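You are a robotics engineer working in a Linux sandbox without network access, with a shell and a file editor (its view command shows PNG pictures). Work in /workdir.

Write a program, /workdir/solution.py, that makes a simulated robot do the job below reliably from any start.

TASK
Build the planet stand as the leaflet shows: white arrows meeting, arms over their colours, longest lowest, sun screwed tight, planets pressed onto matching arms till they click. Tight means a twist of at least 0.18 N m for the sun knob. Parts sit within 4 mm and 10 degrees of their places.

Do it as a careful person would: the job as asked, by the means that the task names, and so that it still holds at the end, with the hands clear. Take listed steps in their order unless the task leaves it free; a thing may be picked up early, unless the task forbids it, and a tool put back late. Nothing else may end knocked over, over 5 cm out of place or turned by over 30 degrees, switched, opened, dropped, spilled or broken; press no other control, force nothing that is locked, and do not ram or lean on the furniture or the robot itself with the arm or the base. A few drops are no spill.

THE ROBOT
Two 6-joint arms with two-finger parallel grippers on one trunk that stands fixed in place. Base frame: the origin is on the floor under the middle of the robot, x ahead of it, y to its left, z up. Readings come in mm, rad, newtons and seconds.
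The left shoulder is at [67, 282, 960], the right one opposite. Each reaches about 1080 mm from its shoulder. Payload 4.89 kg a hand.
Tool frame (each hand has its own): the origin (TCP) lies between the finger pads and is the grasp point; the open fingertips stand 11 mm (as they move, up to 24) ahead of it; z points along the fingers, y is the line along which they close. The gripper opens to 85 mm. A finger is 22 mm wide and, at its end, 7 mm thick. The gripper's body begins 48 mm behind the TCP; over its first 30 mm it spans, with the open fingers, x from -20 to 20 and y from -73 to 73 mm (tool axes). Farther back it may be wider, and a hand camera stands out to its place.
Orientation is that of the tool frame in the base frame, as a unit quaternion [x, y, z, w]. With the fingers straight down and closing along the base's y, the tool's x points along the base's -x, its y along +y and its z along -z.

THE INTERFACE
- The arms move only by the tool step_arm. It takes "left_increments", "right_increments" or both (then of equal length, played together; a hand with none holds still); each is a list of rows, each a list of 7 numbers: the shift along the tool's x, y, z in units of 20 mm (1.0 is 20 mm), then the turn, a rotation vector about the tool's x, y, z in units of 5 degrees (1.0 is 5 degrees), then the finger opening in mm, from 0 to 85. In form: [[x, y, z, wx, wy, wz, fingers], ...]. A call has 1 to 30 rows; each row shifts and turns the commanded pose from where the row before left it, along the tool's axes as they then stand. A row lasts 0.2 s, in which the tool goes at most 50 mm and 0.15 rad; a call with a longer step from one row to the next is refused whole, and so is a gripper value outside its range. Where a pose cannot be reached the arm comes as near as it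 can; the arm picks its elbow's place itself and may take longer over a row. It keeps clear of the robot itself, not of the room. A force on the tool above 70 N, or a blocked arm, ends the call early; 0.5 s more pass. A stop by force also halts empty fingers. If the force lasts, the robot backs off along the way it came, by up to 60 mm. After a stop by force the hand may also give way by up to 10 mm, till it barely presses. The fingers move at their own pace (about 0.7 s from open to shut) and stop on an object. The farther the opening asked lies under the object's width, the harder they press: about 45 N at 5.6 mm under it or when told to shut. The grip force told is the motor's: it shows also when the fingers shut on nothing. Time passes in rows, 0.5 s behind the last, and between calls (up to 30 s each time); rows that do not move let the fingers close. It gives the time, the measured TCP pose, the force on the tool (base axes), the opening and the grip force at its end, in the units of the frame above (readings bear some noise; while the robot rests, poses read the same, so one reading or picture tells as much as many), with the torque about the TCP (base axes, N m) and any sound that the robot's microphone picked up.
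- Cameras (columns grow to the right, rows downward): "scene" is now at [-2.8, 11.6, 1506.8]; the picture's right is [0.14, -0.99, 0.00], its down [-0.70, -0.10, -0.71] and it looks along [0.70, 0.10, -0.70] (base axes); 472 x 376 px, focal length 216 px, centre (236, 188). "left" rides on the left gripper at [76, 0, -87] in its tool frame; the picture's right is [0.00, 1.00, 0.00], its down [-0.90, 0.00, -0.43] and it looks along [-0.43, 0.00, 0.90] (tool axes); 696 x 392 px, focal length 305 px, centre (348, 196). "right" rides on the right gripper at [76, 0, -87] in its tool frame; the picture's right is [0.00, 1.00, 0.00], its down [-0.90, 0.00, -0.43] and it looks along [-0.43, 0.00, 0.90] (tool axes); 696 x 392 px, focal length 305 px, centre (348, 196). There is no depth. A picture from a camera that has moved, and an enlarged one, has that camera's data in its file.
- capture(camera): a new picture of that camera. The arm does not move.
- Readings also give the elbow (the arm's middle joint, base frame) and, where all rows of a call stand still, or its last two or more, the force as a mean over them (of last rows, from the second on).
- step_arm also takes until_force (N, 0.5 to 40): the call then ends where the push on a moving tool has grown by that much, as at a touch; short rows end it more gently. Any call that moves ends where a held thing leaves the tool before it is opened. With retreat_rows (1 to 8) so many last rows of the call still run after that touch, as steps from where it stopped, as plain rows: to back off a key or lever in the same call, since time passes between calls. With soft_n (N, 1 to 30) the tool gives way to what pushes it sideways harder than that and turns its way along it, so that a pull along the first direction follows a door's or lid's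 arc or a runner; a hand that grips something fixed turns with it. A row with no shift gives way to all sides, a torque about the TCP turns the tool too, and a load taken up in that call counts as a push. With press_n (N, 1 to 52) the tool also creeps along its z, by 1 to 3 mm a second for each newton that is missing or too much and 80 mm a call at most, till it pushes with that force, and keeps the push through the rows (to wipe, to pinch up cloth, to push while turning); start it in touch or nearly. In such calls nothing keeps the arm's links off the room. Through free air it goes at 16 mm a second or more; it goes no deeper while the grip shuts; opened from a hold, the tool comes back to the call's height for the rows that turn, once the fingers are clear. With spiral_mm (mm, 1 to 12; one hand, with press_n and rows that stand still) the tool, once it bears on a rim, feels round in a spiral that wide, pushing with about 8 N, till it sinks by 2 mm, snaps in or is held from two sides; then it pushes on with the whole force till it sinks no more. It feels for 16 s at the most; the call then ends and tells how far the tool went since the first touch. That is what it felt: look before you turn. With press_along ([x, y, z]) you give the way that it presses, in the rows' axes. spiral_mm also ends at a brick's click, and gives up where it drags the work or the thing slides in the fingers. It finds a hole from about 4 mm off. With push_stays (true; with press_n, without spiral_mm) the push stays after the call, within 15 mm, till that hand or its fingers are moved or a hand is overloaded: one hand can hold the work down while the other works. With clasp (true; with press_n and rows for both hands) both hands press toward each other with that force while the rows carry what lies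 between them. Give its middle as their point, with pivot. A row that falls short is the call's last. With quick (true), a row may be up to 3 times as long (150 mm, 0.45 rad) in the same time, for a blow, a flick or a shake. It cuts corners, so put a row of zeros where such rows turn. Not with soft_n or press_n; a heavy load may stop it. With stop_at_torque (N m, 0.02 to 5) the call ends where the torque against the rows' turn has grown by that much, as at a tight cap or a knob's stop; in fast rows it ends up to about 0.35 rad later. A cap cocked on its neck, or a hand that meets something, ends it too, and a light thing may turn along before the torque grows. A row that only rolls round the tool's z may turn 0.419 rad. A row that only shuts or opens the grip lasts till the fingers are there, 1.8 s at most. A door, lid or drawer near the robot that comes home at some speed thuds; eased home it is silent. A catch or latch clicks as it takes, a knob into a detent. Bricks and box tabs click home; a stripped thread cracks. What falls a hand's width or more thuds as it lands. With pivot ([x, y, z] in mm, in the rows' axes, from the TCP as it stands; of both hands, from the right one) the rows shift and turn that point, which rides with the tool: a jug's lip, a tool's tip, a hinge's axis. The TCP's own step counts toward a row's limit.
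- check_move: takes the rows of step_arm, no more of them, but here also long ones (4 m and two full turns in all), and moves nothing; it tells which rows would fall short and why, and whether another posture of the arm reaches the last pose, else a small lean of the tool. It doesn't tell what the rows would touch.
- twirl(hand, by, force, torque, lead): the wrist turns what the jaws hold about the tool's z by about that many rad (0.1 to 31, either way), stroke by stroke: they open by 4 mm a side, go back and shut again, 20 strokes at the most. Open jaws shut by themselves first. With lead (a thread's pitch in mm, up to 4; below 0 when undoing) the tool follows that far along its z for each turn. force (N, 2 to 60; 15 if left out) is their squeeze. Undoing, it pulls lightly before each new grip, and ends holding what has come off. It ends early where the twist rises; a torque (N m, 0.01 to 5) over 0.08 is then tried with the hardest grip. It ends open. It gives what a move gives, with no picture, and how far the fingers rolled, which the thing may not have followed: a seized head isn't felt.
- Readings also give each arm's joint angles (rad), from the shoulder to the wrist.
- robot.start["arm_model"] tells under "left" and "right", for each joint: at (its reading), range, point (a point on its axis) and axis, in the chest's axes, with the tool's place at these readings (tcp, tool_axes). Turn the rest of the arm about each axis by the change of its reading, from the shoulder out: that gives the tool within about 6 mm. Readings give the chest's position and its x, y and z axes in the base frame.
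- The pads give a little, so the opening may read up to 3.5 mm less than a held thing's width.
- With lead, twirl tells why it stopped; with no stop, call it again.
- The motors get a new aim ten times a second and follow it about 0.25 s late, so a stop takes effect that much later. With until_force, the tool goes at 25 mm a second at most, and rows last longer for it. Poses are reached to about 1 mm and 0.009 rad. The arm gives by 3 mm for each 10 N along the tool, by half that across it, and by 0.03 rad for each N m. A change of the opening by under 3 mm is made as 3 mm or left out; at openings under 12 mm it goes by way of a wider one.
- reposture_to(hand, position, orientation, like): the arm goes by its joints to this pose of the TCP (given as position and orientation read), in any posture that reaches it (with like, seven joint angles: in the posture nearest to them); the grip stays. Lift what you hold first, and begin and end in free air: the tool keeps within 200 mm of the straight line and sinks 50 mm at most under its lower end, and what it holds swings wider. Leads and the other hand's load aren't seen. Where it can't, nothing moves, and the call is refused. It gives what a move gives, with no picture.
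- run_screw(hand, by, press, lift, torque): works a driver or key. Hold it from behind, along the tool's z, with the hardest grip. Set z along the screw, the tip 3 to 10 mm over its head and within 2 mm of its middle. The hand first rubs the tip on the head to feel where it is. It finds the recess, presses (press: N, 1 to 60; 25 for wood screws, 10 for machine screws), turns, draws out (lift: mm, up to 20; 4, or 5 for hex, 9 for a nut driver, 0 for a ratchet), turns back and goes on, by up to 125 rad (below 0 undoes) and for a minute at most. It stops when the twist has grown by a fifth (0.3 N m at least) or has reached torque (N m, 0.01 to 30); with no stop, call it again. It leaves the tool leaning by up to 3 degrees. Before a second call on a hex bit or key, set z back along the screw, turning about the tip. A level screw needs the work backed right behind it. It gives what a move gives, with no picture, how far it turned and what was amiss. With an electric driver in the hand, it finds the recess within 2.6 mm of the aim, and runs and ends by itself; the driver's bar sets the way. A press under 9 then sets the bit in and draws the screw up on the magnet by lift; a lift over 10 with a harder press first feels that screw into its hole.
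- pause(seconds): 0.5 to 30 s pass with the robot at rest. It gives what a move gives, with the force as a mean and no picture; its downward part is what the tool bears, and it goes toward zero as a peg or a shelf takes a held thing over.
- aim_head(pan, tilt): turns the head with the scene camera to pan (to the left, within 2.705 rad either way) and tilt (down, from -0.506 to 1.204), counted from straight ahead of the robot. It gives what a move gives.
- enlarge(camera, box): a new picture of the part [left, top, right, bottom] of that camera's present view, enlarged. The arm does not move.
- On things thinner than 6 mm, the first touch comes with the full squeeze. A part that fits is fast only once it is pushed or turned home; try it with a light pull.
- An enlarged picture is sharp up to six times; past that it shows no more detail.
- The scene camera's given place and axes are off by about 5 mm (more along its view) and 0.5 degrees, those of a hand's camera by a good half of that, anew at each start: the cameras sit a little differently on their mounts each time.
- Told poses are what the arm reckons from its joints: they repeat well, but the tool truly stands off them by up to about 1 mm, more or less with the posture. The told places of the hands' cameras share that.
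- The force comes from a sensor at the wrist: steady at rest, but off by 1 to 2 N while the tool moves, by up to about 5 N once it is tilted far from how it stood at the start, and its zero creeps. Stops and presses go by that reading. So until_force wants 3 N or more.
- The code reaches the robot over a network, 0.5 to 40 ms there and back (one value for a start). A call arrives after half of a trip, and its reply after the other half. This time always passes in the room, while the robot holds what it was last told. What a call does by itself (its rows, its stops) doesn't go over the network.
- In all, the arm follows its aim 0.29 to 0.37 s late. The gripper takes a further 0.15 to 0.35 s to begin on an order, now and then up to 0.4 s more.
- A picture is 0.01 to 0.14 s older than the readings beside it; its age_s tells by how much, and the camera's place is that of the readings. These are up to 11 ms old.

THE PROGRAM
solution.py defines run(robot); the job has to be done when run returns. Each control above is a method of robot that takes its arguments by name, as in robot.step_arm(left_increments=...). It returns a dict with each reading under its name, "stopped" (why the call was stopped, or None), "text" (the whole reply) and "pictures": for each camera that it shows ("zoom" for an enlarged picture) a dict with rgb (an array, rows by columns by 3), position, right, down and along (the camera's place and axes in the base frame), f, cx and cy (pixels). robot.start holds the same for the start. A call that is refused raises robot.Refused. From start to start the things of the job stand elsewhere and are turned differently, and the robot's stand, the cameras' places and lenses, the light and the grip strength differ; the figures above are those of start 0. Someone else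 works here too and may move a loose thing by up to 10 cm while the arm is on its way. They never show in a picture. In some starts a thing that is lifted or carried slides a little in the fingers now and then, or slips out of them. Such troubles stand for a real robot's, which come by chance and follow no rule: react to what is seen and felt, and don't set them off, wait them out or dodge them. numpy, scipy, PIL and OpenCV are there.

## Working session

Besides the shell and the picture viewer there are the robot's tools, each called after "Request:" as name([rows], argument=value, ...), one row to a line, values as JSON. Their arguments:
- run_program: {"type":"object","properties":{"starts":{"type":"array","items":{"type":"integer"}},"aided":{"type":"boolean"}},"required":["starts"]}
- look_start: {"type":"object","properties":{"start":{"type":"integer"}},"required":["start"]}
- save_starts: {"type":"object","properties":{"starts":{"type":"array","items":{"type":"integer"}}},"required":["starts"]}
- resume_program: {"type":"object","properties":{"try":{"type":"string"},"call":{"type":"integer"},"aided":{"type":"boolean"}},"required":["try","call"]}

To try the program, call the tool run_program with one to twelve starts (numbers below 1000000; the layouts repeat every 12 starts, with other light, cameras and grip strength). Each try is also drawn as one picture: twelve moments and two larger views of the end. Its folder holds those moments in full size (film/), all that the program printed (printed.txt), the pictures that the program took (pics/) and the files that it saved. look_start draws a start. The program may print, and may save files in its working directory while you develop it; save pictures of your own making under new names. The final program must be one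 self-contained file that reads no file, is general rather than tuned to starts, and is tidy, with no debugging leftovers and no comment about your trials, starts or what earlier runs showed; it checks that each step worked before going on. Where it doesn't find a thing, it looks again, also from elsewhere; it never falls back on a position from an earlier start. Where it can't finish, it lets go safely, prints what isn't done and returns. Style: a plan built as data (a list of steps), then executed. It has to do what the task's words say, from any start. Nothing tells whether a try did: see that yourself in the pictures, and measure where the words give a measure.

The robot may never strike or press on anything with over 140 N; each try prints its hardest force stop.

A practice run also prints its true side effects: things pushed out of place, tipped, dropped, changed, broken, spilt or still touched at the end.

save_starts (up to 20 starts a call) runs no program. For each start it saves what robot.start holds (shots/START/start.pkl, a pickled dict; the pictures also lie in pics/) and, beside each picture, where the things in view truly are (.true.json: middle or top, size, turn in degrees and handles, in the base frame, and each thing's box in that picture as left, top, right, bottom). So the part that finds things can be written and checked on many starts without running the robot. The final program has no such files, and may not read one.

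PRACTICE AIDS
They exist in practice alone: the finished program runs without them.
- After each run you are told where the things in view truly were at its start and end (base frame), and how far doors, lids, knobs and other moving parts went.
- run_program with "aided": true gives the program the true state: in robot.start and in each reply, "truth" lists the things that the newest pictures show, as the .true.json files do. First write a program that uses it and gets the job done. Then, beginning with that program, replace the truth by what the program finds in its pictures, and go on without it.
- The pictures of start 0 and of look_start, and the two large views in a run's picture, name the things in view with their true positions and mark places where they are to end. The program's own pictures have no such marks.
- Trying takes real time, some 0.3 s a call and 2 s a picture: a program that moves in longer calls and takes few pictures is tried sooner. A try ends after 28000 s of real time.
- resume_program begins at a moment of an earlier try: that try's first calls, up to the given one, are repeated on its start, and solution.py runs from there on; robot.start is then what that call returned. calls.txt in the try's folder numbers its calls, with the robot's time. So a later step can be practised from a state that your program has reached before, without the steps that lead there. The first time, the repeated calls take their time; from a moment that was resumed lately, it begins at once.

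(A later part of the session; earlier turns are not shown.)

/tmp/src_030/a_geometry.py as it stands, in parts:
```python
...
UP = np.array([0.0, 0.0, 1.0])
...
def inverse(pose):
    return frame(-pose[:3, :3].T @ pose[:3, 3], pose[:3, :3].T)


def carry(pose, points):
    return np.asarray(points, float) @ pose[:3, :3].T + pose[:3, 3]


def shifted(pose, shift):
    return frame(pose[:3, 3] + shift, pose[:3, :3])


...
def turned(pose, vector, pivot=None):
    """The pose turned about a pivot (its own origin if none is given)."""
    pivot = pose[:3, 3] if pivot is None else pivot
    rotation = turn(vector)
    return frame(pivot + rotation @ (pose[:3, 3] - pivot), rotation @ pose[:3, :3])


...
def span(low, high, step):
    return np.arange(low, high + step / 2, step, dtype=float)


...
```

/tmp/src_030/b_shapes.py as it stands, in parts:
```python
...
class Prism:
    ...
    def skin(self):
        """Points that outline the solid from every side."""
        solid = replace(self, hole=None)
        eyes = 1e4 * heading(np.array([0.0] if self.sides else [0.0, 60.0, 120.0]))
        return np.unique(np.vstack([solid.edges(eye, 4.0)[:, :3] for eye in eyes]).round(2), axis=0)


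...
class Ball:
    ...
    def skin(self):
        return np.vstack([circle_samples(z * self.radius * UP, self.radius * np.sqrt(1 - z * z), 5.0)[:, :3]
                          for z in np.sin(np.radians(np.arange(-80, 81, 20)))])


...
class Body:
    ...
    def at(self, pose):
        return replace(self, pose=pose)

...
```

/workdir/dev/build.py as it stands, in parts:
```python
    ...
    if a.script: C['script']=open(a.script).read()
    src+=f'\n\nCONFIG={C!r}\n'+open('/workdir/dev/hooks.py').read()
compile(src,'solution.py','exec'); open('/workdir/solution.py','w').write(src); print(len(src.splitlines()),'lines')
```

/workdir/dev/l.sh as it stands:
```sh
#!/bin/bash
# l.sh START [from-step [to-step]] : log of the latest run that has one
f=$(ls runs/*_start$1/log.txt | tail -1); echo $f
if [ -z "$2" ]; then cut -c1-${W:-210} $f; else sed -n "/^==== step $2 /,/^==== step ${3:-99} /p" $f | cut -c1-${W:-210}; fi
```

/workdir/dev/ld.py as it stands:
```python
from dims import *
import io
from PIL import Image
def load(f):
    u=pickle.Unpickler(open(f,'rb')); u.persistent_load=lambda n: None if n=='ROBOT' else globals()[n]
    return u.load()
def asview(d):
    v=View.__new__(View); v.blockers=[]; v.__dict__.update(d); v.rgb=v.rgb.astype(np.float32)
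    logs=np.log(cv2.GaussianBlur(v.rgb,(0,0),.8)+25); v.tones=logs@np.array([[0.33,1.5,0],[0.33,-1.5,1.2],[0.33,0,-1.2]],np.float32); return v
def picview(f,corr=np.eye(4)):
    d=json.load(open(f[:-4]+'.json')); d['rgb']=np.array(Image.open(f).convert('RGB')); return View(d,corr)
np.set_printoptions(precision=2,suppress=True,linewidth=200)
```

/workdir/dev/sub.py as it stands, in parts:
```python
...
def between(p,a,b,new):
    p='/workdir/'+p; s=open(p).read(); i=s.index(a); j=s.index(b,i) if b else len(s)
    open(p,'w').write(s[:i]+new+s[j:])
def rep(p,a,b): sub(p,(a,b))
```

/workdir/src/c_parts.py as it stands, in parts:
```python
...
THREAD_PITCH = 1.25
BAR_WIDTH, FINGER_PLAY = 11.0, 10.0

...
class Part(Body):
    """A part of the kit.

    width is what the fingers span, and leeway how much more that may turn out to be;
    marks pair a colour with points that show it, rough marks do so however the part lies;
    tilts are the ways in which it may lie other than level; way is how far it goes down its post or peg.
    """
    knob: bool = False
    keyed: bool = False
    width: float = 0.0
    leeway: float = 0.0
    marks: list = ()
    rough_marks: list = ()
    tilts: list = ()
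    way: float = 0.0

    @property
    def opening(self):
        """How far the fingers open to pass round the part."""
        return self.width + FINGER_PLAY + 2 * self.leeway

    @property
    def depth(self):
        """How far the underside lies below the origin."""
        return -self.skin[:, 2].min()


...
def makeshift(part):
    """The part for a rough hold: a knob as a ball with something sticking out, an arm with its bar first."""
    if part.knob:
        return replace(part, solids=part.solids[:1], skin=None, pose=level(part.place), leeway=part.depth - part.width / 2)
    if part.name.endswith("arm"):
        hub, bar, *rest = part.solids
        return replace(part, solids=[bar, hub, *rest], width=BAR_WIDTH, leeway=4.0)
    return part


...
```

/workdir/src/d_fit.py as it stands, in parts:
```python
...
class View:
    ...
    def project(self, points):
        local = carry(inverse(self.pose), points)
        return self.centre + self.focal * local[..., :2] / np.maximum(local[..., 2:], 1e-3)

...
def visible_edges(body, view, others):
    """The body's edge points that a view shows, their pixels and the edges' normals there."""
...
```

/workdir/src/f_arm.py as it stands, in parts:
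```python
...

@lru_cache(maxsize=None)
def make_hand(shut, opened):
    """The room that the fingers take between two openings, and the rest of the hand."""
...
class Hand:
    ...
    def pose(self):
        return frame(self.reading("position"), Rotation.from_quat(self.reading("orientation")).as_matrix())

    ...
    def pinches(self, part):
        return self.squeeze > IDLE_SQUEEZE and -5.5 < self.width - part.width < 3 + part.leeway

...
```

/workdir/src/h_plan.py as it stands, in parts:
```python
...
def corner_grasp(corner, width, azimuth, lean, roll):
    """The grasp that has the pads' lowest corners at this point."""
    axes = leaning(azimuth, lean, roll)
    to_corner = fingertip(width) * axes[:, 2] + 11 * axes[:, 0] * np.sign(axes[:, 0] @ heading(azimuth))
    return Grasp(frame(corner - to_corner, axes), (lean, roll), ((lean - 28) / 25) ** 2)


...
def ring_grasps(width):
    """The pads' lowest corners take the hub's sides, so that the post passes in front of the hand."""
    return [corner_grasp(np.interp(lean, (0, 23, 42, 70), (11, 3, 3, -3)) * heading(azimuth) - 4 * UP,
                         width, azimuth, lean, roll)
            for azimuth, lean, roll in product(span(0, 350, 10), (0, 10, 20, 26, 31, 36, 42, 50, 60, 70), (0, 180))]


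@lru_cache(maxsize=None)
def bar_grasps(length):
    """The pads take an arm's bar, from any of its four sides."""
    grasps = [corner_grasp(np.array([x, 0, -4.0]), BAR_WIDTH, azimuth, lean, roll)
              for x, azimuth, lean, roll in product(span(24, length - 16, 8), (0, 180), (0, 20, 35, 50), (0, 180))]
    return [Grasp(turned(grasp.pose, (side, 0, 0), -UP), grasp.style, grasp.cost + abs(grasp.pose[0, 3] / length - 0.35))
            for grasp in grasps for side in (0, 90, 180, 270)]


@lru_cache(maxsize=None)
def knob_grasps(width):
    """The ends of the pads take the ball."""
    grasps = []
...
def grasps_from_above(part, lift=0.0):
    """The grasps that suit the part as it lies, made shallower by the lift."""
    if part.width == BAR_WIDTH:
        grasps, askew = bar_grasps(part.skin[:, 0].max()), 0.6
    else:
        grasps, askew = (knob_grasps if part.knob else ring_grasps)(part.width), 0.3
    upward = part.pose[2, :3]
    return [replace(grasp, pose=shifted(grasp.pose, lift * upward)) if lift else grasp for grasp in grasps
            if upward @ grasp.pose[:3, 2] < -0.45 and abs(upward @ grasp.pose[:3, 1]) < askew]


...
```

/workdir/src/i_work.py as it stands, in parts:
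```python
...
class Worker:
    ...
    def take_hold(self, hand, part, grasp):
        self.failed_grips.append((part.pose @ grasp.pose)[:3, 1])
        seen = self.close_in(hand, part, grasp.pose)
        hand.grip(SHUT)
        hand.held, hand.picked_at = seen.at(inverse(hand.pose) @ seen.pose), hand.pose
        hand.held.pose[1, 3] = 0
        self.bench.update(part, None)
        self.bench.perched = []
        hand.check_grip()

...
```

Request:
resume_program(try="030_start52", call=207)

```text
start 52: the program ran to its end; ended at 436 s after 52 calls; force stops 0; side effects: none; picture: runs/032_start52/film.png
truly, at the start (base frame, mm): zodiac dial middle [890.0, 330.0, 755.0], turned -65.0 degrees; blue planet arm middle [689.0, -156.0, 764.0], turned 45.0 degrees; brass spacer middle [946.0, -178.0, 754.0], turned -38.0 degrees; orange planet arm middle [882.0, -162.0, 764.0], turned -94.0 degrees; brass spacer middle [859.0, -268.0, 754.0], turned 58.0 degrees; red planet arm middle [825.0, -146.0, 764.0], turned -90.0 degrees; brass spacer middle [787.0, -297.0, 754.0], turned -93.0 degrees; green planet arm middle [693.0, 115.0, 764.0], turned -72.0 degrees; brass spacer middle [780.0, -87.0, 754.0], turned -90.0 degrees; grey planet arm middle [717.0, -11.0, 764.0], turned 94.0 degrees; blue planet middle [692.0, 497.0, 765.0], turned 76.0 degrees; orange planet middle [924.0, 476.0, 766.0], turned -85.0 degrees; red planet middle [635.0, 285.0, 752.0], turned -173.0 degrees; green planet middle [631.0, 444.0, 753.0], turned -145.0 degrees; grey planet middle [883.0, 470.0, 764.0], turned -90.0 degrees; sun knob middle [669.0, 349.0, 768.0], turned 77.0 degrees
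truly, at the end (base frame, mm): zodiac dial middle [860.0, 85.0, 779.0], turned -90.0 degrees; blue planet arm middle [860.0, 143.0, 797.0], turned 90.0 degrees; orange planet arm middle [882.0, -162.0, 764.0], turned -94.0 degrees; brass spacer middle [859.0, -268.0, 754.0], turned 58.0 degrees; red planet arm middle [825.0, -146.0, 764.0], turned -90.0 degrees; brass spacer middle [787.0, -297.0, 754.0], turned -93.0 degrees; green planet arm middle [693.0, 115.0, 764.0], turned -72.0 degrees; brass spacer middle [780.0, -87.0, 754.0], turned -90.0 degrees; grey planet arm middle [717.0, -10.0, 764.0], turned 94.0 degrees; brass spacer middle [835.0, -329.0, 754.0], turned -56.0 degrees; blue planet middle [692.0, 497.0, 765.0], turned 76.0 degrees; orange planet middle [924.0, 476.0, 766.0], turned -85.0 degrees; red planet middle [635.0, 285.0, 752.0], turned -173.0 degrees; green planet middle [631.0, 444.0, 753.0], turned -145.0 degrees; grey planet middle [883.0, 470.0, 764.0], turned -90.0 degrees; sun knob middle [669.0, 349.0, 768.0], turned 77.0 degrees
```

```bash
cd /workdir && grep -E "^##|fit[0-9]|grasp |slid" runs/032_start52/log.txt | cut -c1-160; grep -E "^##|fit[0-9]|grasp |slid" runs/031_start48/log.txt | head -14 | cut -c1-160
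```

```text
   fit1 look_round tray q=0.75 at [819.57  84.02 748.37] d [-0.57  0.   -0.  ] rot [-0.   -0.   -0.11] tilt 0.0 yaw 89.8
   fit2 look_round spacer q=0.90 at [778.83 -86.89 753.37] d [ 0.77 -0.08 -0.  ] rot [ 0. -0. -0.] tilt 0.0 yaw -0.0
   fit3 look_round spacer q=0.51 at [719.52 -35.02 753.37] d [1.06 0.54 0.  ] rot [0. 0. 0.] tilt 0.0 yaw 0.0
   fit4 locate blue arm q=0.89 at [755.63 -41.28 762.94] d [-4.51 -1.55  9.57] rot [-74.    60.92  -0.51] tilt 95.8 yaw 140.2
   grasp blue arm inf None None 0.2s
   grasp blue arm inf None None 0.2s
   grasp blue arm 0.48 right (20, 180) 0.3s
   fit5 close_in blue arm q=0.77 at [755.04 -41.38 764.13] d [-0.59 -0.1   1.19] rot [0.03 0.41 0.1 ] tilt 96.1 yaw 140.3
   fit6 check_hold blue arm q=0.77 at [754.22 -39.58 805.05] d [0.48 2.52 0.79] rot [ 0.38 -1.75  1.28] tilt 94.7 yaw 141.4
   fit7 look_round tray q=0.77 at [820.43  85.83 748.37] d [ 0.87  1.81 -0.  ] rot [ 0.    0.   -0.02] tilt 0.0 yaw 89.8
   fit8 locate blue arm q=0.93 at [ 706.83 -248.27  753.34] d [ 0.66  1.11 -0.03] rot [ 0.01  0.01 -0.1 ] tilt 0.0 yaw 98.9
   grasp blue arm 5.15 right (36, 0) 1.5s
   fit9 close_in blue arm q=0.94 at [ 706.52 -247.97  753.17] d [-0.31  0.31 -0.16] rot [-0.02  0.    0.02] tilt 0.0 yaw 98.9
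   fit10 check_hold blue arm q=0.91 at [ 705.55 -247.67  792.8 ] d [-0.3  -0.    0.03] rot [ 0.17  0.08 -0.31] tilt 0.2 yaw 98.5
   fit11 line_up post q=0.86 at [859.3   85.33 772.1 ] d [-1.62  0.52 -0.27] rot [-0. -0. -0.] tilt 0.0 yaw 90.2
   fit12 check_hold blue arm q=0.87 at [860.71  85.14 918.25] d [-0.46  0.51 -0.37] rot [-0.11  0.05 -0.  ] tilt 0.2 yaw 90.1
117 422s r rest<feel<slide_on n=3  858.8 77.4 926.0 F -1.8 0.7 1.2 T -0.28 -0.2 -0.12 w 27.5 30.6  
118 427s r shift<slide_to n=24 {'until_force': 6} 859.4 77.1 811.6 F -1.0 1.7 2.0 T -0.31 -0.16 -0.08 w 27.5 30.9 stopped in row 24 (right hand): FORCE 
   slid blue arm [ 0.19 -0.12  1.31]
119 428s r rest<grip<let_go<slide_on n=1  859.4 77.1 811.5 F -1.8 1.6 1.7 T -0.32 -0.2 -0.1 w 38.5 0.1  
   fit1 look_round tray q=0.92 at [819.15  85.52 748.9 ] d [-1.55 -0.    0.  ] rot [ 0.    0.   -0.01] tilt 0.0 yaw 90.1
   fit2 locate grey arm q=0.81 at [906.26 -19.97 753.84] d [-1.94 -0.49 -0.06] rot [-0.02 -0.    3.85] tilt 0.0 yaw -65.1
   grasp grey arm inf None None 2.8s
   grasp grey arm inf None None 3.1s
   grasp grey arm inf None None 0.2s
   grasp grey arm inf None None 2.8s
   grasp grey arm inf None None 0.1s
   grasp grey arm inf None None 2.1s
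   grasp grey arm inf None None 0.1s
## [558] grey arm: the grey arm cannot be grasped where it lies
   fit3 spot_base marble q=0.87 at [860.22  82.79 771.48] d [ 0.39  1.12 -1.42] rot [-0.  0.  0.] tilt 0.0 yaw 0.0
   fit4 measure_base base q=0.83 at [859.92  83.68 773.19] d [-0.31  0.89  1.71] rot [-0.    0.   -0.04] tilt 0.0 yaw 90.0
   fit5 look_round tray q=0.96 at [818.88  85.52 748.9 ] d [-0.27 -0.   -0.  ] rot [-0.    0.    0.01] tilt 0.0 yaw 90.1
   fit6 locate grey arm q=0.81 at [905.83 -19.76 753.84] d [-0.43 -2.29 -0.06] rot [-0.01 -0.    3.8 ] tilt 0.0 yaw -65.2
```

```bash
cd /workdir && python3 - <<'EOF'
import sys; sys.path.insert(0,'/workdir/dev')
from sub import *
H='src/h_plan.py'; I='src/i_work.py'; C='src/c_parts.py'; F='src/f_arm.py'
between(H,'def bar_grasps','@lru_cache(maxsize=None)\ndef knob_grasps','''def bar_grasps(length):
    """The pads take an arm's bar, from any of its four sides, or the boss at its end."""
    from_top = [corner_grasp(np.array([x, 0, -4.0]), BAR_WIDTH, azimuth, lean, roll)
                for x, azimuth, lean, roll in product(span(24, length - 22, 8), (0, 180), (0, 20, 35, 50), (0, 180))]
    return [replace(grasp, pose=turned(grasp.pose, (side, 0, 0), -UP), cost=grasp.cost + grasp.pose[0, 3] / length)
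            for grasp in from_top for side in (0, 90, 180, 270)] + \\
        [replace(grasp, pose=shifted(grasp.pose, (length, 0, 8.5)), cost=grasp.cost + 1)
         for grasp in ring_grasps(BAR_WIDTH)]


''')
rep(H,'bar_grasps(part.skin[:, 0].max()), 0.6','bar_grasps(part.solids[-1].at[0]), 0.5')
rep(C,'BAR_WIDTH, FINGER_PLAY = 11.0, 10.0','BAR_WIDTH, FINGER_PLAY = 13.0, 10.0')
rep(C,'leeway=4.0','leeway=3.0')
rep(F,'-5.5 < self.width - part.width < 3 + part.leeway','-5.5 - part.leeway < self.width - part.width < 3 + part.leeway')
rep(C,'width is what the fingers span, and leeway how much more that may turn out to be;','width is what the fingers span, give or take the leeway;')
rep(I,'hand.held.pose[1, 3] = 0','hand.held.pose[1, 3] = inverse(grasp.pose)[1, 3]')
EOF
python3 dev/build.py --cases 030_start48:9 030_start51:9 030_start52:1 030_start50:11 030_start55:11 030_start56:12 030_start58:11 >/dev/null
```

```text
(no output)
```

Request:
resume_program(try="030_start48", call=641)

```text
start 48: the program ran to its end; ended at 1224 s after 50 calls; force stops 0; side effects: none; picture: runs/033_start48/film.png
truly, at the start (base frame, mm): zodiac dial middle [861.0, 295.0, 755.0], turned -8.0 degrees; blue planet arm middle [768.0, -118.0, 764.0], turned 91.0 degrees; brass spacer middle [699.0, -225.0, 754.0], turned 130.0 degrees; orange planet arm middle [882.0, -162.0, 764.0], turned -94.0 degrees; brass spacer middle [993.0, -338.0, 745.0], turned 138.0 degrees; red planet arm middle [661.0, 45.0, 764.0], turned 169.0 degrees; brass spacer middle [926.0, -294.0, 754.0], turned 18.0 degrees; green planet arm middle [690.0, 205.0, 764.0], turned 96.0 degrees; brass spacer middle [698.0, -90.0, 754.0], turned 161.0 degrees; grey planet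 arm middle [938.0, -114.0, 764.0], turned -75.0 degrees; brass spacer middle [773.0, -249.0, 754.0], turned 114.0 degrees; blue planet middle [681.0, 424.0, 765.0], turned -90.0 degrees; orange planet middle [893.0, 531.0, 757.0], turned 67.0 degrees; red planet middle [789.0, 491.0, 761.0], turned -78.0 degrees; green planet middle [862.0, 493.0, 762.0], turned 3.0 degrees; grey planet middle [893.0, 422.0, 760.0], turned -149.0 degrees
truly, at the end (base frame, mm): zodiac dial middle [860.0, 84.0, 779.0], turned -91.0 degrees; blue planet arm middle [860.0, 142.0, 801.0], turned 90.0 degrees; brass spacer middle [710.0, -203.0, 754.0], turned 111.0 degrees; orange planet arm middle [902.0, 60.0, 821.0], turned -30.0 degrees; brass spacer middle [860.0, 85.0, 821.0], turned 153.0 degrees; red planet arm middle [825.0, 65.0, 841.0], turned -150.0 degrees; brass spacer middle [860.0, 85.0, 841.0], turned 92.0 degrees; green planet arm middle [888.0, 101.0, 861.0], turned 30.0 degrees; brass spacer middle [860.0, 84.0, 861.0], turned 170.0 degrees; grey planet arm middle [860.0, 59.0, 880.0], turned -90.0 degrees; brass spacer middle [860.0, 84.0, 801.0], turned 144.0 degrees; blue planet middle [680.0, 424.0, 765.0], turned -90.0 degrees; orange planet middle [893.0, 531.0, 757.0], turned 67.0 degrees; red planet middle [789.0, 491.0, 761.0], turned -78.0 degrees; green planet middle [862.0, 493.0, 762.0], turned 3.0 degrees; sun knob middle [687.0, 335.0, 768.0], turned 95.0 degrees
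```

Request:
resume_program(try="030_start51", call=690)

```text
start 51: the program ran to its end; ended at 1522 s after 169 calls; force stops 0; side effects: none; picture: runs/034_start51/film.png
truly, at the start (base frame, mm): zodiac dial middle [911.0, 283.0, 755.0], turned 81.0 degrees; blue planet arm middle [693.0, -126.0, 764.0], turned -163.0 degrees; orange planet arm middle [882.0, -212.0, 764.0], turned -94.0 degrees; brass spacer middle [801.0, -93.0, 754.0], turned -17.0 degrees; red planet arm middle [809.0, -242.0, 764.0], turned 89.0 degrees; brass spacer middle [718.0, -261.0, 754.0], turned -30.0 degrees; green planet arm middle [685.0, 78.0, 764.0], turned 128.0 degrees; brass spacer middle [673.0, -234.0, 754.0], turned 69.0 degrees; grey planet arm middle [932.0, -151.0, 764.0], turned -96.0 degrees; brass spacer middle [654.0, -37.0, 751.0], turned 27.0 degrees; blue planet middle [691.0, 437.0, 765.0], turned 36.0 degrees; orange planet middle [962.0, 441.0, 765.0], turned 25.0 degrees; red planet middle [775.0, 529.0, 752.0], turned -108.0 degrees; green planet middle [600.0, 408.0, 752.0], turned -21.0 degrees; grey planet middle [862.0, 426.0, 760.0], turned 77.0 degrees; sun knob middle [756.0, 318.0, 768.0], turned -146.0 degrees
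truly, at the end (base frame, mm): zodiac dial middle [860.0, 34.0, 779.0], turned -90.0 degrees; blue planet arm middle [861.0, 92.0, 801.0], turned 90.0 degrees; brass spacer middle [860.0, 35.0, 861.0], turned -29.0 degrees; orange planet arm middle [903.0, 12.0, 821.0], turned -29.0 degrees; brass spacer middle [801.0, -97.0, 754.0], turned -36.0 degrees; red planet arm middle [825.0, 14.0, 841.0], turned -150.0 degrees; brass spacer middle [860.0, 35.0, 821.0], turned -134.0 degrees; green planet arm middle [888.0, 51.0, 861.0], turned 30.0 degrees; brass spacer middle [860.0, 35.0, 841.0], turned 65.0 degrees; grey planet arm middle [860.0, 9.0, 880.0], turned -90.0 degrees; brass spacer middle [860.0, 34.0, 801.0], turned -150.0 degrees; blue planet middle [693.0, 435.0, 765.0], turned -50.0 degrees; orange planet middle [963.0, 437.0, 766.0], turned -61.0 degrees; red planet middle [775.0, 529.0, 752.0], turned -108.0 degrees; green planet middle [600.0, 408.0, 752.0], turned -21.0 degrees; grey planet middle [862.0, 426.0, 760.0], turned 77.0 degrees
[508 1292s] grey arm: the grey arm has moved
[555 1390s] grey arm: the grey arm is no longer in the fingers
[589 1444s] grey arm: the grey arm is no longer in the fingers
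```

Request:
resume_program(try="030_start50", call=556)

```text
start 50: the program ran to its end; ended at 1537 s after 349 calls; force stops 0; side effects: none; picture: runs/035_start50/film.png
truly, at the start (base frame, mm): zodiac dial middle [871.0, 211.0, 755.0], turned 171.0 degrees; blue planet arm middle [703.0, -44.0, 764.0], turned 64.0 degrees; brass spacer middle [722.0, -352.0, 754.0], turned -3.0 degrees; orange planet arm middle [882.0, -262.0, 764.0], turned -94.0 degrees; brass spacer middle [914.0, -401.0, 754.0], turned -135.0 degrees; red planet arm middle [793.0, -245.0, 764.0], turned 118.0 degrees; brass spacer middle [668.0, -371.0, 754.0], turned -173.0 degrees; green planet arm middle [672.0, -254.0, 764.0], turned -106.0 degrees; grey planet arm middle [944.0, -230.0, 764.0], turned -92.0 degrees; brass spacer middle [834.0, -345.0, 754.0], turned 155.0 degrees; blue planet middle [731.0, 427.0, 754.0], turned 111.0 degrees; orange planet middle [874.0, 415.0, 757.0], turned 62.0 degrees; red planet middle [730.0, 328.0, 761.0], turned 14.0 degrees; green planet middle [669.0, 294.0, 763.0], turned 106.0 degrees; grey planet middle [703.0, 151.0, 760.0], turned 151.0 degrees; sun knob middle [940.0, 400.0, 766.0], turned 114.0 degrees
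truly, at the end (base frame, mm): zodiac dial middle [860.0, -16.0, 779.0], turned -91.0 degrees; blue planet arm middle [861.0, 41.0, 801.0], turned 90.0 degrees; brass spacer middle [860.0, -15.0, 880.0], turned -94.0 degrees; orange planet arm middle [902.0, -40.0, 820.0], turned -30.0 degrees; red planet arm middle [826.0, -36.0, 840.0], turned -151.0 degrees; green planet arm middle [889.0, 0.0, 860.0], turned 29.0 degrees; grey planet arm middle [860.0, -40.0, 880.0], turned -91.0 degrees; blue planet middle [731.0, 427.0, 754.0], turned 111.0 degrees; orange planet middle [878.0, 416.0, 756.0], turned 5.0 degrees; red planet middle [731.0, 327.0, 761.0], turned 14.0 degrees; green planet middle [667.0, 295.0, 762.0], turned 101.0 degrees; grey planet middle [704.0, 151.0, 760.0], turned 151.0 degrees; sun knob middle [861.0, -16.0, 910.0], turned -142.0 degrees
[497 933s] sun: the sun does not find its seat
[528 1009s] sun: the post is not where it should be
[570 1107s] sun: the sun does not find its seat
```

Request:
resume_program(try="030_start55", call=524)

```text
start 55: the program ran to its end; ended at 1184 s after 192 calls; force stops 0; side effects: none; picture: runs/036_start55/film.png
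truly, at the start (base frame, mm): zodiac dial middle [890.0, 380.0, 755.0], turned -65.0 degrees; blue planet arm middle [685.0, -181.0, 764.0], turned -161.0 degrees; brass spacer middle [778.0, -63.0, 754.0], turned 15.0 degrees; orange planet arm middle [882.0, -112.0, 764.0], turned -94.0 degrees; brass spacer middle [850.0, -10.0, 754.0], turned 140.0 degrees; red planet arm middle [825.0, -96.0, 764.0], turned -90.0 degrees; brass spacer middle [714.0, -261.0, 754.0], turned -134.0 degrees; green planet arm middle [688.0, -43.0, 764.0], turned -94.0 degrees; brass spacer middle [659.0, -295.0, 750.0], turned -50.0 degrees; grey planet arm middle [944.0, -80.0, 764.0], turned -92.0 degrees; brass spacer middle [812.0, -247.0, 754.0], turned -144.0 degrees; blue planet middle [681.0, 211.0, 765.0], turned -44.0 degrees; orange planet middle [735.0, 274.0, 765.0], turned 98.0 degrees; red planet middle [644.0, 289.0, 752.0], turned -140.0 degrees; green planet middle [749.0, 454.0, 763.0], turned -99.0 degrees; grey planet middle [872.0, 543.0, 760.0], turned 56.0 degrees
truly, at the end (base frame, mm): zodiac dial middle [860.0, 134.0, 779.0], turned -90.0 degrees; blue planet arm middle [860.0, 191.0, 801.0], turned 90.0 degrees; brass spacer middle [861.0, 134.0, 840.0], turned 43.0 degrees; orange planet arm middle [901.0, 109.0, 820.0], turned -31.0 degrees; brass spacer middle [860.0, 134.0, 880.0], turned 138.0 degrees; red planet arm middle [825.0, 114.0, 840.0], turned -151.0 degrees; brass spacer middle [859.0, 133.0, 820.0], turned 112.0 degrees; grey planet arm middle [859.0, 109.0, 880.0], turned -92.0 degrees; brass spacer middle [860.0, 133.0, 801.0], turned -131.0 degrees; blue planet middle [684.0, 211.0, 765.0], turned 41.0 degrees; orange planet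 middle [739.0, 273.0, 766.0], turned 11.0 degrees; red planet middle [644.0, 289.0, 752.0], turned -140.0 degrees; green planet middle [745.0, 451.0, 763.0], turned -176.0 degrees; grey planet middle [872.0, 543.0, 760.0], turned 56.0 degrees; sun knob middle [860.0, 134.0, 910.0], turned 54.0 degrees
```

Request:
resume_program(try="030_start56", call=896)

```text
start 56: the program ran to its end; ended at 1786 s after 99 calls; force stops 2, the hardest at 92 N; side effects: none; picture: runs/037_start56/film.png
truly, at the start (base frame, mm): zodiac dial middle [959.0, 362.0, 755.0], turned 81.0 degrees; blue planet arm middle [944.0, -315.0, 761.0], turned -113.0 degrees; brass spacer middle [988.0, -99.0, 754.0], turned 169.0 degrees; orange planet arm middle [932.0, -112.0, 764.0], turned -94.0 degrees; brass spacer middle [910.0, -203.0, 754.0], turned -115.0 degrees; red planet arm middle [806.0, -161.0, 764.0], turned -99.0 degrees; brass spacer middle [744.0, -199.0, 754.0], turned -106.0 degrees; green planet arm middle [727.0, -41.0, 764.0], turned -153.0 degrees; brass spacer middle [699.0, -207.0, 750.0], turned 163.0 degrees; grey planet arm middle [705.0, 133.0, 764.0], turned 156.0 degrees; brass spacer middle [801.0, -299.0, 745.0], turned -75.0 degrees; orange planet middle [827.0, 450.0, 766.0], turned 125.0 degrees; red planet middle [663.0, 332.0, 752.0], turned -20.0 degrees; green planet middle [752.0, 328.0, 763.0], turned -103.0 degrees; grey planet middle [955.0, 525.0, 760.0], turned 35.0 degrees; sun knob middle [806.0, 279.0, 768.0], turned -86.0 degrees
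truly, at the end (base frame, mm): zodiac dial middle [910.0, 134.0, 779.0], turned -90.0 degrees; blue planet arm middle [910.0, 191.0, 801.0], turned 90.0 degrees; brass spacer middle [910.0, 134.0, 801.0], turned -162.0 degrees; orange planet arm middle [952.0, 109.0, 820.0], turned -30.0 degrees; red planet arm middle [875.0, 114.0, 840.0], turned -150.0 degrees; grey planet arm middle [910.0, 110.0, 880.0], turned -91.0 degrees; blue planet middle [911.0, 256.0, 828.0], turned -161.0 degrees; orange planet middle [1000.0, 81.0, 848.0], turned 70.0 degrees; red planet middle [834.0, 91.0, 864.0], turned 170.0 degrees; grey planet middle [909.0, 78.0, 903.0], turned -121.0 degrees; sun knob middle [910.0, 134.0, 910.0], turned 50.0 degrees
[587 1621s] orange planet: the orange planet is no longer in the fingers
[622 1686s] orange planet: the orange planet is not properly in the hand
```

Request:
resume_program(try="030_start58", call=670)

```text
start 58: the program ran to its end; ended at 1532 s after 186 calls; force stops 0; side effects: none; picture: runs/038_start58/film.png
truly, at the start (base frame, mm): zodiac dial middle [928.0, 218.0, 755.0], turned -113.0 degrees; blue planet arm middle [818.0, -271.0, 764.0], turned -87.0 degrees; brass spacer middle [776.0, -139.0, 754.0], turned 150.0 degrees; orange planet arm middle [932.0, -262.0, 764.0], turned -94.0 degrees; brass spacer middle [934.0, -375.0, 754.0], turned -159.0 degrees; red planet arm middle [826.0, -432.0, 764.0], turned -129.0 degrees; brass spacer middle [997.0, -416.0, 754.0], turned -99.0 degrees; green planet arm middle [693.0, -271.0, 761.0], turned -142.0 degrees; brass spacer middle [914.0, -428.0, 754.0], turned 178.0 degrees; grey planet arm middle [747.0, -73.0, 764.0],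 turned -36.0 degrees; brass spacer middle [705.0, -387.0, 752.0], turned -165.0 degrees; blue planet middle [962.0, 421.0, 755.0], turned 139.0 degrees; orange planet middle [852.0, 426.0, 756.0], turned 64.0 degrees; red planet middle [737.0, 225.0, 761.0], turned -91.0 degrees; green planet middle [772.0, 381.0, 763.0], turned 77.0 degrees; grey planet middle [788.0, 261.0, 760.0], turned -128.0 degrees
truly, at the end (base frame, mm): zodiac dial middle [910.0, -16.0, 779.0], turned -90.0 degrees; blue planet arm middle [910.0, 41.0, 801.0], turned 90.0 degrees; orange planet arm middle [952.0, -41.0, 820.0], turned -31.0 degrees; brass spacer middle [910.0, -16.0, 880.0], turned 143.0 degrees; red planet arm middle [875.0, -35.0, 840.0], turned -151.0 degrees; brass spacer middle [910.0, -16.0, 820.0], turned -10.0 degrees; green planet arm middle [938.0, 0.0, 860.0], turned 29.0 degrees; grey planet arm middle [909.0, -40.0, 880.0], turned -92.0 degrees; brass spacer middle [910.0, -17.0, 801.0], turned 31.0 degrees; orange planet middle [852.0, 426.0, 756.0], turned 64.0 degrees; red planet middle [737.0, 224.0, 761.0], turned -91.0 degrees; grey planet middle [788.0, 261.0, 760.0], turned -128.0 degrees; sun knob middle [910.0, -16.0, 910.0], turned 104.0 degrees
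```

```bash
cd /workdir && W=175 dev/l.sh 50 | grep -v -E "travel|park|settle|look_round|spot_base|go_round<stroke|<stroke" | head -100
```

```text
runs/035_start50/log.txt
==== step 11 sun call 449 time 0
   spotted 6 of 6 missing []
   fit2 locate sun q=0.95 at [1030.62  118.31  760.3 ] d [1.34 5.18 2.15] rot [-76.31  -0.91   0.78] tilt 76.3 yaw 1.1
   grasp sun inf None None 0.2s
   grasp sun inf None None 0.0s
   grasp sun 0.94 left (40, 180) 0.6s
   fit3 close_in sun q=0.95 at [1031.24  118.23  760.74] d [ 0.62 -0.08  0.44] rot [ 0. -0.  0.] tilt 0.0 yaw 0.0
462 860s l close_in<take_hold n=4 {'until_force': 5} 1023.9 120.6 769.8 F 0.0 0.4 -1.3 T -0.1 -0.15 -0.01 w 70.0 0.0  
463 862s l rest<grip<take_hold<pick_up n=1  1023.9 120.2 770.0 F -0.6 0.6 -1.6 T -0.13 -0.25 -0.01 w 51.9 31.3  
464 863s l shift<pick_up n=5  1024.6 120.3 810.5 F 0.2 -0.2 -2.6 T -0.05 -0.16 0.02 w 51.9 31.5  
   fit4 check_hold sun q=0.86 at [1034.5   124.1   801.26] d [2.56 5.77 0.02] rot [0.   0.   0.01] tilt 0.0 yaw 0.1
467 872s l set_down<lay_aside n=8 {'until_force': 4} 761.1 217.5 778.7 F 0.3 0.1 -1.7 T -0.04 -0.15 -0.02 w 51.9 31.1 stopped in row 8 (left hand): FORCE 
468 873s l rest<grip<let_go<set_down n=1  760.1 217.4 778.6 F 0.4 0.2 -1.1 T -0.04 -0.09 0.0 w 70.0 0.0  
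469 874s l shift<let_go n=3  760.1 217.6 818.5 F -0.2 0.7 -2.4 T -0.07 -0.26 -0.07 w 70.0 0.1  
471 878s l rest<grip<go_and_look<locate n=1  759.3 225.2 863.4 F -0.3 -0.2 -2.0 T 0.0 -0.04 -0.01 w 85.3 0.0  
   fit6 locate sun q=0.85 at [761.02 221.01 766.78] d [-1.09  3.2  -0.37] rot [-71.46 -37.03  -3.17] tilt 80.5 yaw 20.2
   grasp sun 0.93 left (60, 180) 2.9s
   fit7 close_in sun q=0.90 at [759.94 221.32 768.27] d [-1.08  0.31  1.49] rot [2.46 1.04 0.79] tilt 77.8 yaw 19.5
477 889s l close_in<take_hold n=4 {'until_force': 5} 758.8 225.8 778.6 F -1.4 0.0 -0.4 T -0.04 -0.22 0.09 w 50.0 0.0  
478 891s l rest<grip<take_hold<pick_up n=1  758.8 225.8 778.7 F -1.1 0.4 -0.7 T -0.11 -0.17 0.07 w 39.6 32.3  
479 893s l shift<pick_up n=5  758.4 225.7 819.0 F -0.6 0.2 -2.0 T -0.1 -0.1 0.04 w 39.6 31.5  
   fit8 check_hold sun q=0.94 at [759.89 221.14 808.51] d [-0.28 -0.38 -0.05] rot [0.39 0.09 0.41] tilt 77.5 yaw 19.6
   fit9 line_up post q=0.47 at [859.96 -15.38 771.51] d [ 0.   -0.84  0.36] rot [ 0.  0. -0.] tilt 0.0 yaw 89.9
   fit10 check_hold sun q=0.96 at [860.28 -13.95 942.53] d [ 0.45 -0.03  0.85] rot [-0.29 -0.32 -0.  ] tilt 1.0 yaw -135.5
490 910s l go_round<catch_thread<screw_on n=8  852.7 -21.7 937.3 F 0.6 1.1 -3.3 T 0.11 -0.18 -0.02 w 39.6 32.0  
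494 913s l rest<feel<lower_knob<catch_thread n=3  853.9 -21.4 935.7 F 1.2 0.6 -3.1 T 0.13 -0.1 0.07 w 39.6 31.7  
495 914s l shift<lower_knob n=9 {'until_force': 4} 854.6 -20.9 933.7 F 0.7 0.5 -2.5 T 0.11 -0.1 0.03 w 39.6 31.7 stopped in row 4 (left hand): FORCE 
496 916s l rest<press<lower_knob<catch_thread n=5 {'press_n': 1.9} 854.2 -21.2 931.1 F 2.4 0.1 0.5 T 0.19 -0.18 0.06 w 39.6 31.5  
497 933s l rest<press<lower_knob<catch_thread n=3 {'press_n': 2.9, 'spiral_mm': 4} 856.3 -20.5 931.1 F -3.4 4.7 -1.5 T 0.34 -0.06 0.06 w 39.2 30.8  {'the left tool went since 
## [497] sun: the sun does not find its seat
498 934s l rest<get_clear<recover n=3  856.2 -20.5 931.1 F -3.1 4.7 -1.0 T 0.28 -0.02 0.06 w 39.2 30.7  
499 936s l shift<slide_to n=5 {'until_force': 6} 856.5 -22.1 950.9 F 1.0 0.3 -2.8 T 0.16 -0.11 0.06 w 39.2 30.6  
   slid sun [ 2.42 -0.7  30.45]
500 937s l shift<get_clear n=2 {'until_force': 12} 856.9 -21.8 977.3 F 1.0 0.5 -3.6 T 0.19 -0.15 0.05 w 39.2 31.1  
   fit11 check_hold sun q=0.96 at [862.53 -15.64 971.02] d [-0.26 -0.68  0.02] rot [-0.39 -0.08 -0.  ] tilt 0.4 yaw -71.8
504 960s l set_down<get_clear n=8 {'until_force': 4} 790.7 223.8 778.2 F 0.1 0.3 -0.7 T -0.05 -0.11 -0.03 w 38.4 28.9 stopped in row 8 (left hand): FORCE 
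505 961s l rest<grip<let_go<set_down n=1  790.7 223.8 778.3 F -0.4 0.5 -1.3 T -0.07 -0.14 -0.02 w 50.0 0.1  
506 962s l shift<let_go n=2  790.7 224.1 817.9 F -0.1 0.2 -1.6 T -0.01 -0.1 0.0 w 50.0 0.0  
   fit13 measure_base base q=0.80 at [860.59 -15.56 771.06] d [-0.43 -0.31  1.04] rot [ 0.    0.   -1.06] tilt 0.0 yaw 89.9
514 983s l rest<grip<go_and_look<locate n=1  784.9 229.0 860.2 F 0.2 -0.1 -1.1 T 0.01 0.03 0.01 w 85.3 0.1  
   fit15 locate sun q=0.91 at [796.49 222.85 768.52] d [-5.14 -1.21  1.37] rot [ 14.81 -75.05  11.19] tilt 76.4 yaw -0.9
   grasp sun 0.88 left (60, 180) 1.1s
   fit16 close_in sun q=0.93 at [795.48 222.95 768.7 ] d [-1.01  0.1   0.18] rot [ 0.57 -0.54  1.58] tilt 77.0 yaw -1.6
520 993s l close_in<take_hold n=4 {'until_force': 5} 792.7 221.3 778.7 F -0.2 -0.3 -1.1 T 0.03 -0.07 0.01 w 50.0 0.1  
521 994s l rest<grip<take_hold<pick_up n=1  792.7 221.1 778.7 F 0.0 0.8 -1.0 T -0.05 -0.04 0.0 w 38.8 31.9  
522 996s l shift<pick_up n=5  792.3 220.8 819.0 F 0.3 0.2 -2.7 T -0.01 -0.04 0.01 w 38.8 31.8  
   fit17 check_hold sun q=0.91 at [794.73 222.46 808.45] d [-0.41 -0.01 -0.53] rot [ 0.5  -2.22 -1.13] tilt 79.3 yaw -5.6
   fit18 line_up post q=0.38 at [862.6  -16.49 772.24] d [ 2.02 -0.93  1.09] rot [ 0.  0. -0.] tilt 0.0 yaw 89.9
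## [528] sun: the post is not where it should be
529 1011s l rest<get_clear<recover n=3  851.2 -12.8 947.4 F -0.1 0.1 -2.5 T -0.11 -0.26 0.03 w 38.8 31.2  
530 1013s l shift<get_clear n=2 {'until_force': 12} 851.3 -13.2 977.4 F -0.1 -0.1 -3.4 T -0.11 -0.37 0.04 w 38.8 31.3  
   fit19 check_hold sun q=0.91 at [861.52 -16.   972.77] d [ 0.59 -0.27  0.25] rot [-0.41 -0.1  -0.  ] tilt 0.8 yaw 165.2
534 1025s l set_down<get_clear n=8 {'until_force': 4} 791.9 226.5 778.4 F 0.7 0.4 -0.5 T -0.11 -0.06 0.02 w 38.4 30.8 stopped in row 8 (left hand): FORCE 
535 1026s l rest<grip<let_go<set_down n=1  791.8 226.5 778.3 F -0.1 0.1 -1.2 T -0.07 -0.07 0.03 w 50.0 0.0  
536 1028s l shift<let_go n=3  791.7 226.3 818.4 F -0.4 0.4 -2.1 T -0.1 -0.14 0.0 w 50.0 0.1  
   fit21 measure_base base q=0.82 at [860.4  -14.95 771.38] d [-0.38  0.12  1.48] rot [-0.    0.    1.02] tilt 0.0 yaw 90.0
547 1052s l rest<grip<go_and_look<locate n=1  786.4 230.2 861.5 F -0.4 0.1 -1.6 T -0.03 -0.04 -0.01 w 85.3 0.0  
   fit23 locate sun q=0.93 at [797.46 223.72 766.56] d [-3.76  3.02 -0.59] rot [-46.94 -65.14  -7.  ] tilt 80.2 yaw 34.6
   grasp sun 0.96 left (60, 180) 1.5s
   fit24 close_in sun q=0.93 at [796.39 224.82 768.4 ] d [-1.07  1.1   1.84] rot [1.51 1.78 0.09] tilt 77.9 yaw 31.2
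553 1064s l close_in<take_hold n=4 {'until_force': 5} 793.8 228.2 778.1 F -0.4 0.1 -1.1 T -0.08 -0.11 0.03 w 50.0 0.1  
554 1066s l rest<grip<take_hold<pick_up n=1  792.8 228.4 778.2 F -0.3 0.4 -0.8 T -0.1 -0.16 0.05 w 38.4 31.8  
555 1068s l shift<pick_up n=5  793.0 228.3 818.3 F -0.4 0.2 -2.9 T -0.12 -0.13 0.01 w 38.4 31.5  
   fit25 check_hold sun q=0.90 at [795.64 225.5  808.46] d [-1.07  0.62 -0.03] rot [-0.87 -1.42  1.1 ] tilt 79.5 yaw 34.6
   fit26 line_up post q=0.53 at [861.38 -16.15 771.68] d [ 0.98 -1.2   0.54] rot [0. 0. 0.] tilt 0.0 yaw 90.0
   fit27 check_hold sun q=0.94 at [860.84 -15.78 942.89] d [ 0.29 -0.46  0.81] rot [-0.38 -0.65  0.  ] tilt 1.2 yaw -165.1
564 1084s l go_round<catch_thread<screw_on n=7  853.9 -20.5 935.5 F 0.9 0.6 -3.5 T 0.13 -0.22 0.01 w 38.4 31.3  
567 1087s l rest<feel<lower_knob<catch_thread n=3  853.7 -21.4 934.7 F 1.0 0.7 -3.4 T 0.1 -0.21 0.01 w 38.4 31.9  
568 1088s l shift<lower_knob n=9 {'until_force': 4} 854.0 -20.5 930.8 F 0.0 1.5 -3.8 T 0.24 -0.23 0.09 w 38.4 31.2 stopped in row 4 (left hand): FORCE 
569 1090s l rest<press<lower_knob<catch_thread n=5 {'press_n': 1.6} 853.8 -20.9 929.7 F -0.8 4.1 3.5 T 0.2 -0.2 -0.04 w 38.4 32.1  
570 1107s l rest<press<lower_knob<catch_thread n=3 {'press_n': 2.6, 'spiral_mm': 4} 852.8 -18.8 930.1 F 4.1 -3.7 -0.1 T 0.07 -0.32 0.0 w 38.4 31.5  {'the left tool went since 
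## [570] sun: the sun does not find its seat
571 1108s l rest<get_clear<recover n=3  852.7 -18.8 930.1 F 5.0 -3.9 0.1 T 0.05 -0.35 -0.02 w 38.4 31.6  
572 1109s l shift<slide_to n=5 {'until_force': 6} 852.0 -18.8 930.6 F 3.7 -1.8 -1.7 T 0.02 -0.25 0.01 w 38.4 31.4 stopped in row 3 (left hand): FORCE 
573 1110s l rest<feel<ease<slide_to n=3  852.3 -18.8 930.5 F 3.3 -3.3 -2.5 T 0.01 -0.29 0.0 w 38.4 31.7  
574 1111s l shift<ease n=1  852.2 -18.9 930.8 F 4.0 -1.6 -3.3 T 0.05 -0.29 0.0 w 38.4 32.0  
   fit28 check_hold sun q=0.95 at [860.53 -14.39 925.41] d [ 0.37 -0.33 -0.33] rot [-0.43 -2.76  0.01] tilt 3.0 yaw -119.4
576 1112s l slide_to<slide_to n=1  853.6 -19.1 931.0 F 4.6 -1.6 -2.9 T 0.07 -0.33 0.03 w 38.4 31.3  
577 1113s l shift<slide_to n=4 {'until_force': 6} 852.8 -18.9 951.8 F 0.6 0.4 -3.4 T 0.1 -0.25 -0.01 w 38.4 32.0  
   slid sun [-0.06  0.88 31.86]
578 1115s l shift<get_clear n=2 {'until_force': 12} 852.8 -18.9 976.7 F 0.5 0.2 -3.1 T 0.12 -0.22 0.03 w 38.4 32.1  
   fit29 check_hold sun q=0.96 at [860.48 -14.45 971.11] d [ 0.14 -0.38  0.21] rot [-0.07 -0.04 -0.  ] tilt 0.3 yaw -119.4
582 1141s l set_down<get_clear n=8 {'until_force': 4} 790.3 223.4 778.5 F -0.1 0.2 -1.8 T -0.03 -0.1 -0.02 w 37.9 31.9 stopped in row 8 (left hand): FORCE 
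583 1142s l rest<grip<let_go<set_down n=1  790.3 223.4 778.5 F -0.2 0.5 -1.4 T -0.04 -0.12 0.0 w 50.0 0.1  
584 1143s l shift<let_go n=2  790.0 223.5 818.6 F 0.6 0.3 -1.9 T -0.02 -0.04 -0.02 w 50.0 0.1  
   fit31 measure_base base q=0.81 at [860.61 -15.17 771.2 ] d [-0.31 -0.08  1.32] rot [-0.    0.   -0.97] tilt 0.0 yaw 90.0
592 1165s l rest<grip<go_and_look<locate n=1  784.0 229.5 860.3 F -0.3 0.1 -1.1 T -0.02 -0.03 0.0 w 84.8 0.0  
   fit33 locate sun q=0.92 at [794.56 223.45 767.91] d [-3.84 -1.3   0.76] rot [ 18.57 -75.04  14.07] tilt 77.1 yaw -1.3
   grasp sun 1.03 left (60, 180) 1.4s
   fit34 close_in sun q=0.94 at [793.84 223.82 768.08] d [-0.73  0.37  0.17] rot [ 0.84 -1.06  1.6 ] tilt 78.4 yaw -3.4
598 1176s l close_in<take_hold n=4 {'until_force': 5} 790.9 221.3 779.0 F 0.2 0.5 -1.3 T -0.05 -0.02 0.01 w 50.0 0.0  
599 1178s l rest<grip<take_hold<pick_up n=1  790.8 221.4 779.1 F 0.0 0.9 -1.6 T -0.04 -0.06 -0.02 w 38.8 31.9  
600 1179s l shift<pick_up n=5  790.6 221.4 818.4 F 0.1 0.4 -2.6 T -0.03 -0.05 -0.03 w 38.4 30.7  
   fit35 check_hold sun q=0.89 at [793.87 223.59 807.27] d [ 0.16 -0.04 -0.09] rot [ 0.53 -0.31  1.67] tilt 78.9 yaw -4.1
   fit36 line_up post q=0.48 at [861.42 -16.61 771.99] d [ 0.82 -1.44  0.84] rot [0. 0. 0.] tilt 0.0 yaw 90.0
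   fit37 check_hold sun q=0.94 at [860.93 -15.61 942.29] d [0.13 0.06 0.75] rot [-0.32 -0.47 -0.  ] tilt 0.7 yaw 164.8
611 1198s l go_round<catch_thread<screw_on n=7  854.5 -23.3 937.0 F 0.4 0.9 -3.1 T 0.06 -0.2 -0.05 w 38.4 31.2  
613 1200s l rest<feel<lower_knob<catch_thread n=3  853.7 -22.8 935.8 F 0.6 0.6 -3.3 T 0.11 -0.24 -0.01 w 38.4 30.9  
614 1202s l shift<lower_knob n=9 {'until_force': 4} 853.5 -21.4 933.7 F 0.5 1.9 -2.3 T 0.13 -0.17 0.02 w 38.4 31.0 stopped in row 4 (left hand): FORCE 
```

```bash
cd /workdir && cat > /tmp/v1.py <<'EOF'
import sys,glob,re; sys.path.insert(0,'/workdir/dev')
from ld import *
ims=[]
for R,n in (('035_start50',9),('035_start50',18),('029_start40',157)):
    _,body,views,a,res=load(f'/workdir/runs/{R}/fits/{n:03d}.pkl'); views=[asview(v) for v in views]
    for v in views:
        c=v.project(carry(res[0].pose,(0,0,118))).astype(int); k=3; h=70
        im=cv2.copyMakeBorder(v.rgb[:,:,::-1].astype(np.uint8),h,h,h,h,0)[c[1]:c[1]+2*h,c[0]:c[0]+2*h]; im=cv2.resize(im,None,fx=k,fy=k,interpolation=cv2.INTER_CUBIC)
        for q in visible_edges(res[0],v,a[1])[1]: cv2.circle(im,tuple(np.round(((q-c+h)+.5)*k).astype(int)),2,(0,255,0),-1)
        ims.append(im)
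cv2.imwrite('/tmp/m.png',np.vstack([np.hstack(ims[0::2]),np.hstack(ims[1::2])]))
EOF
python3 /tmp/v1.py
```

```text
(no output)
```

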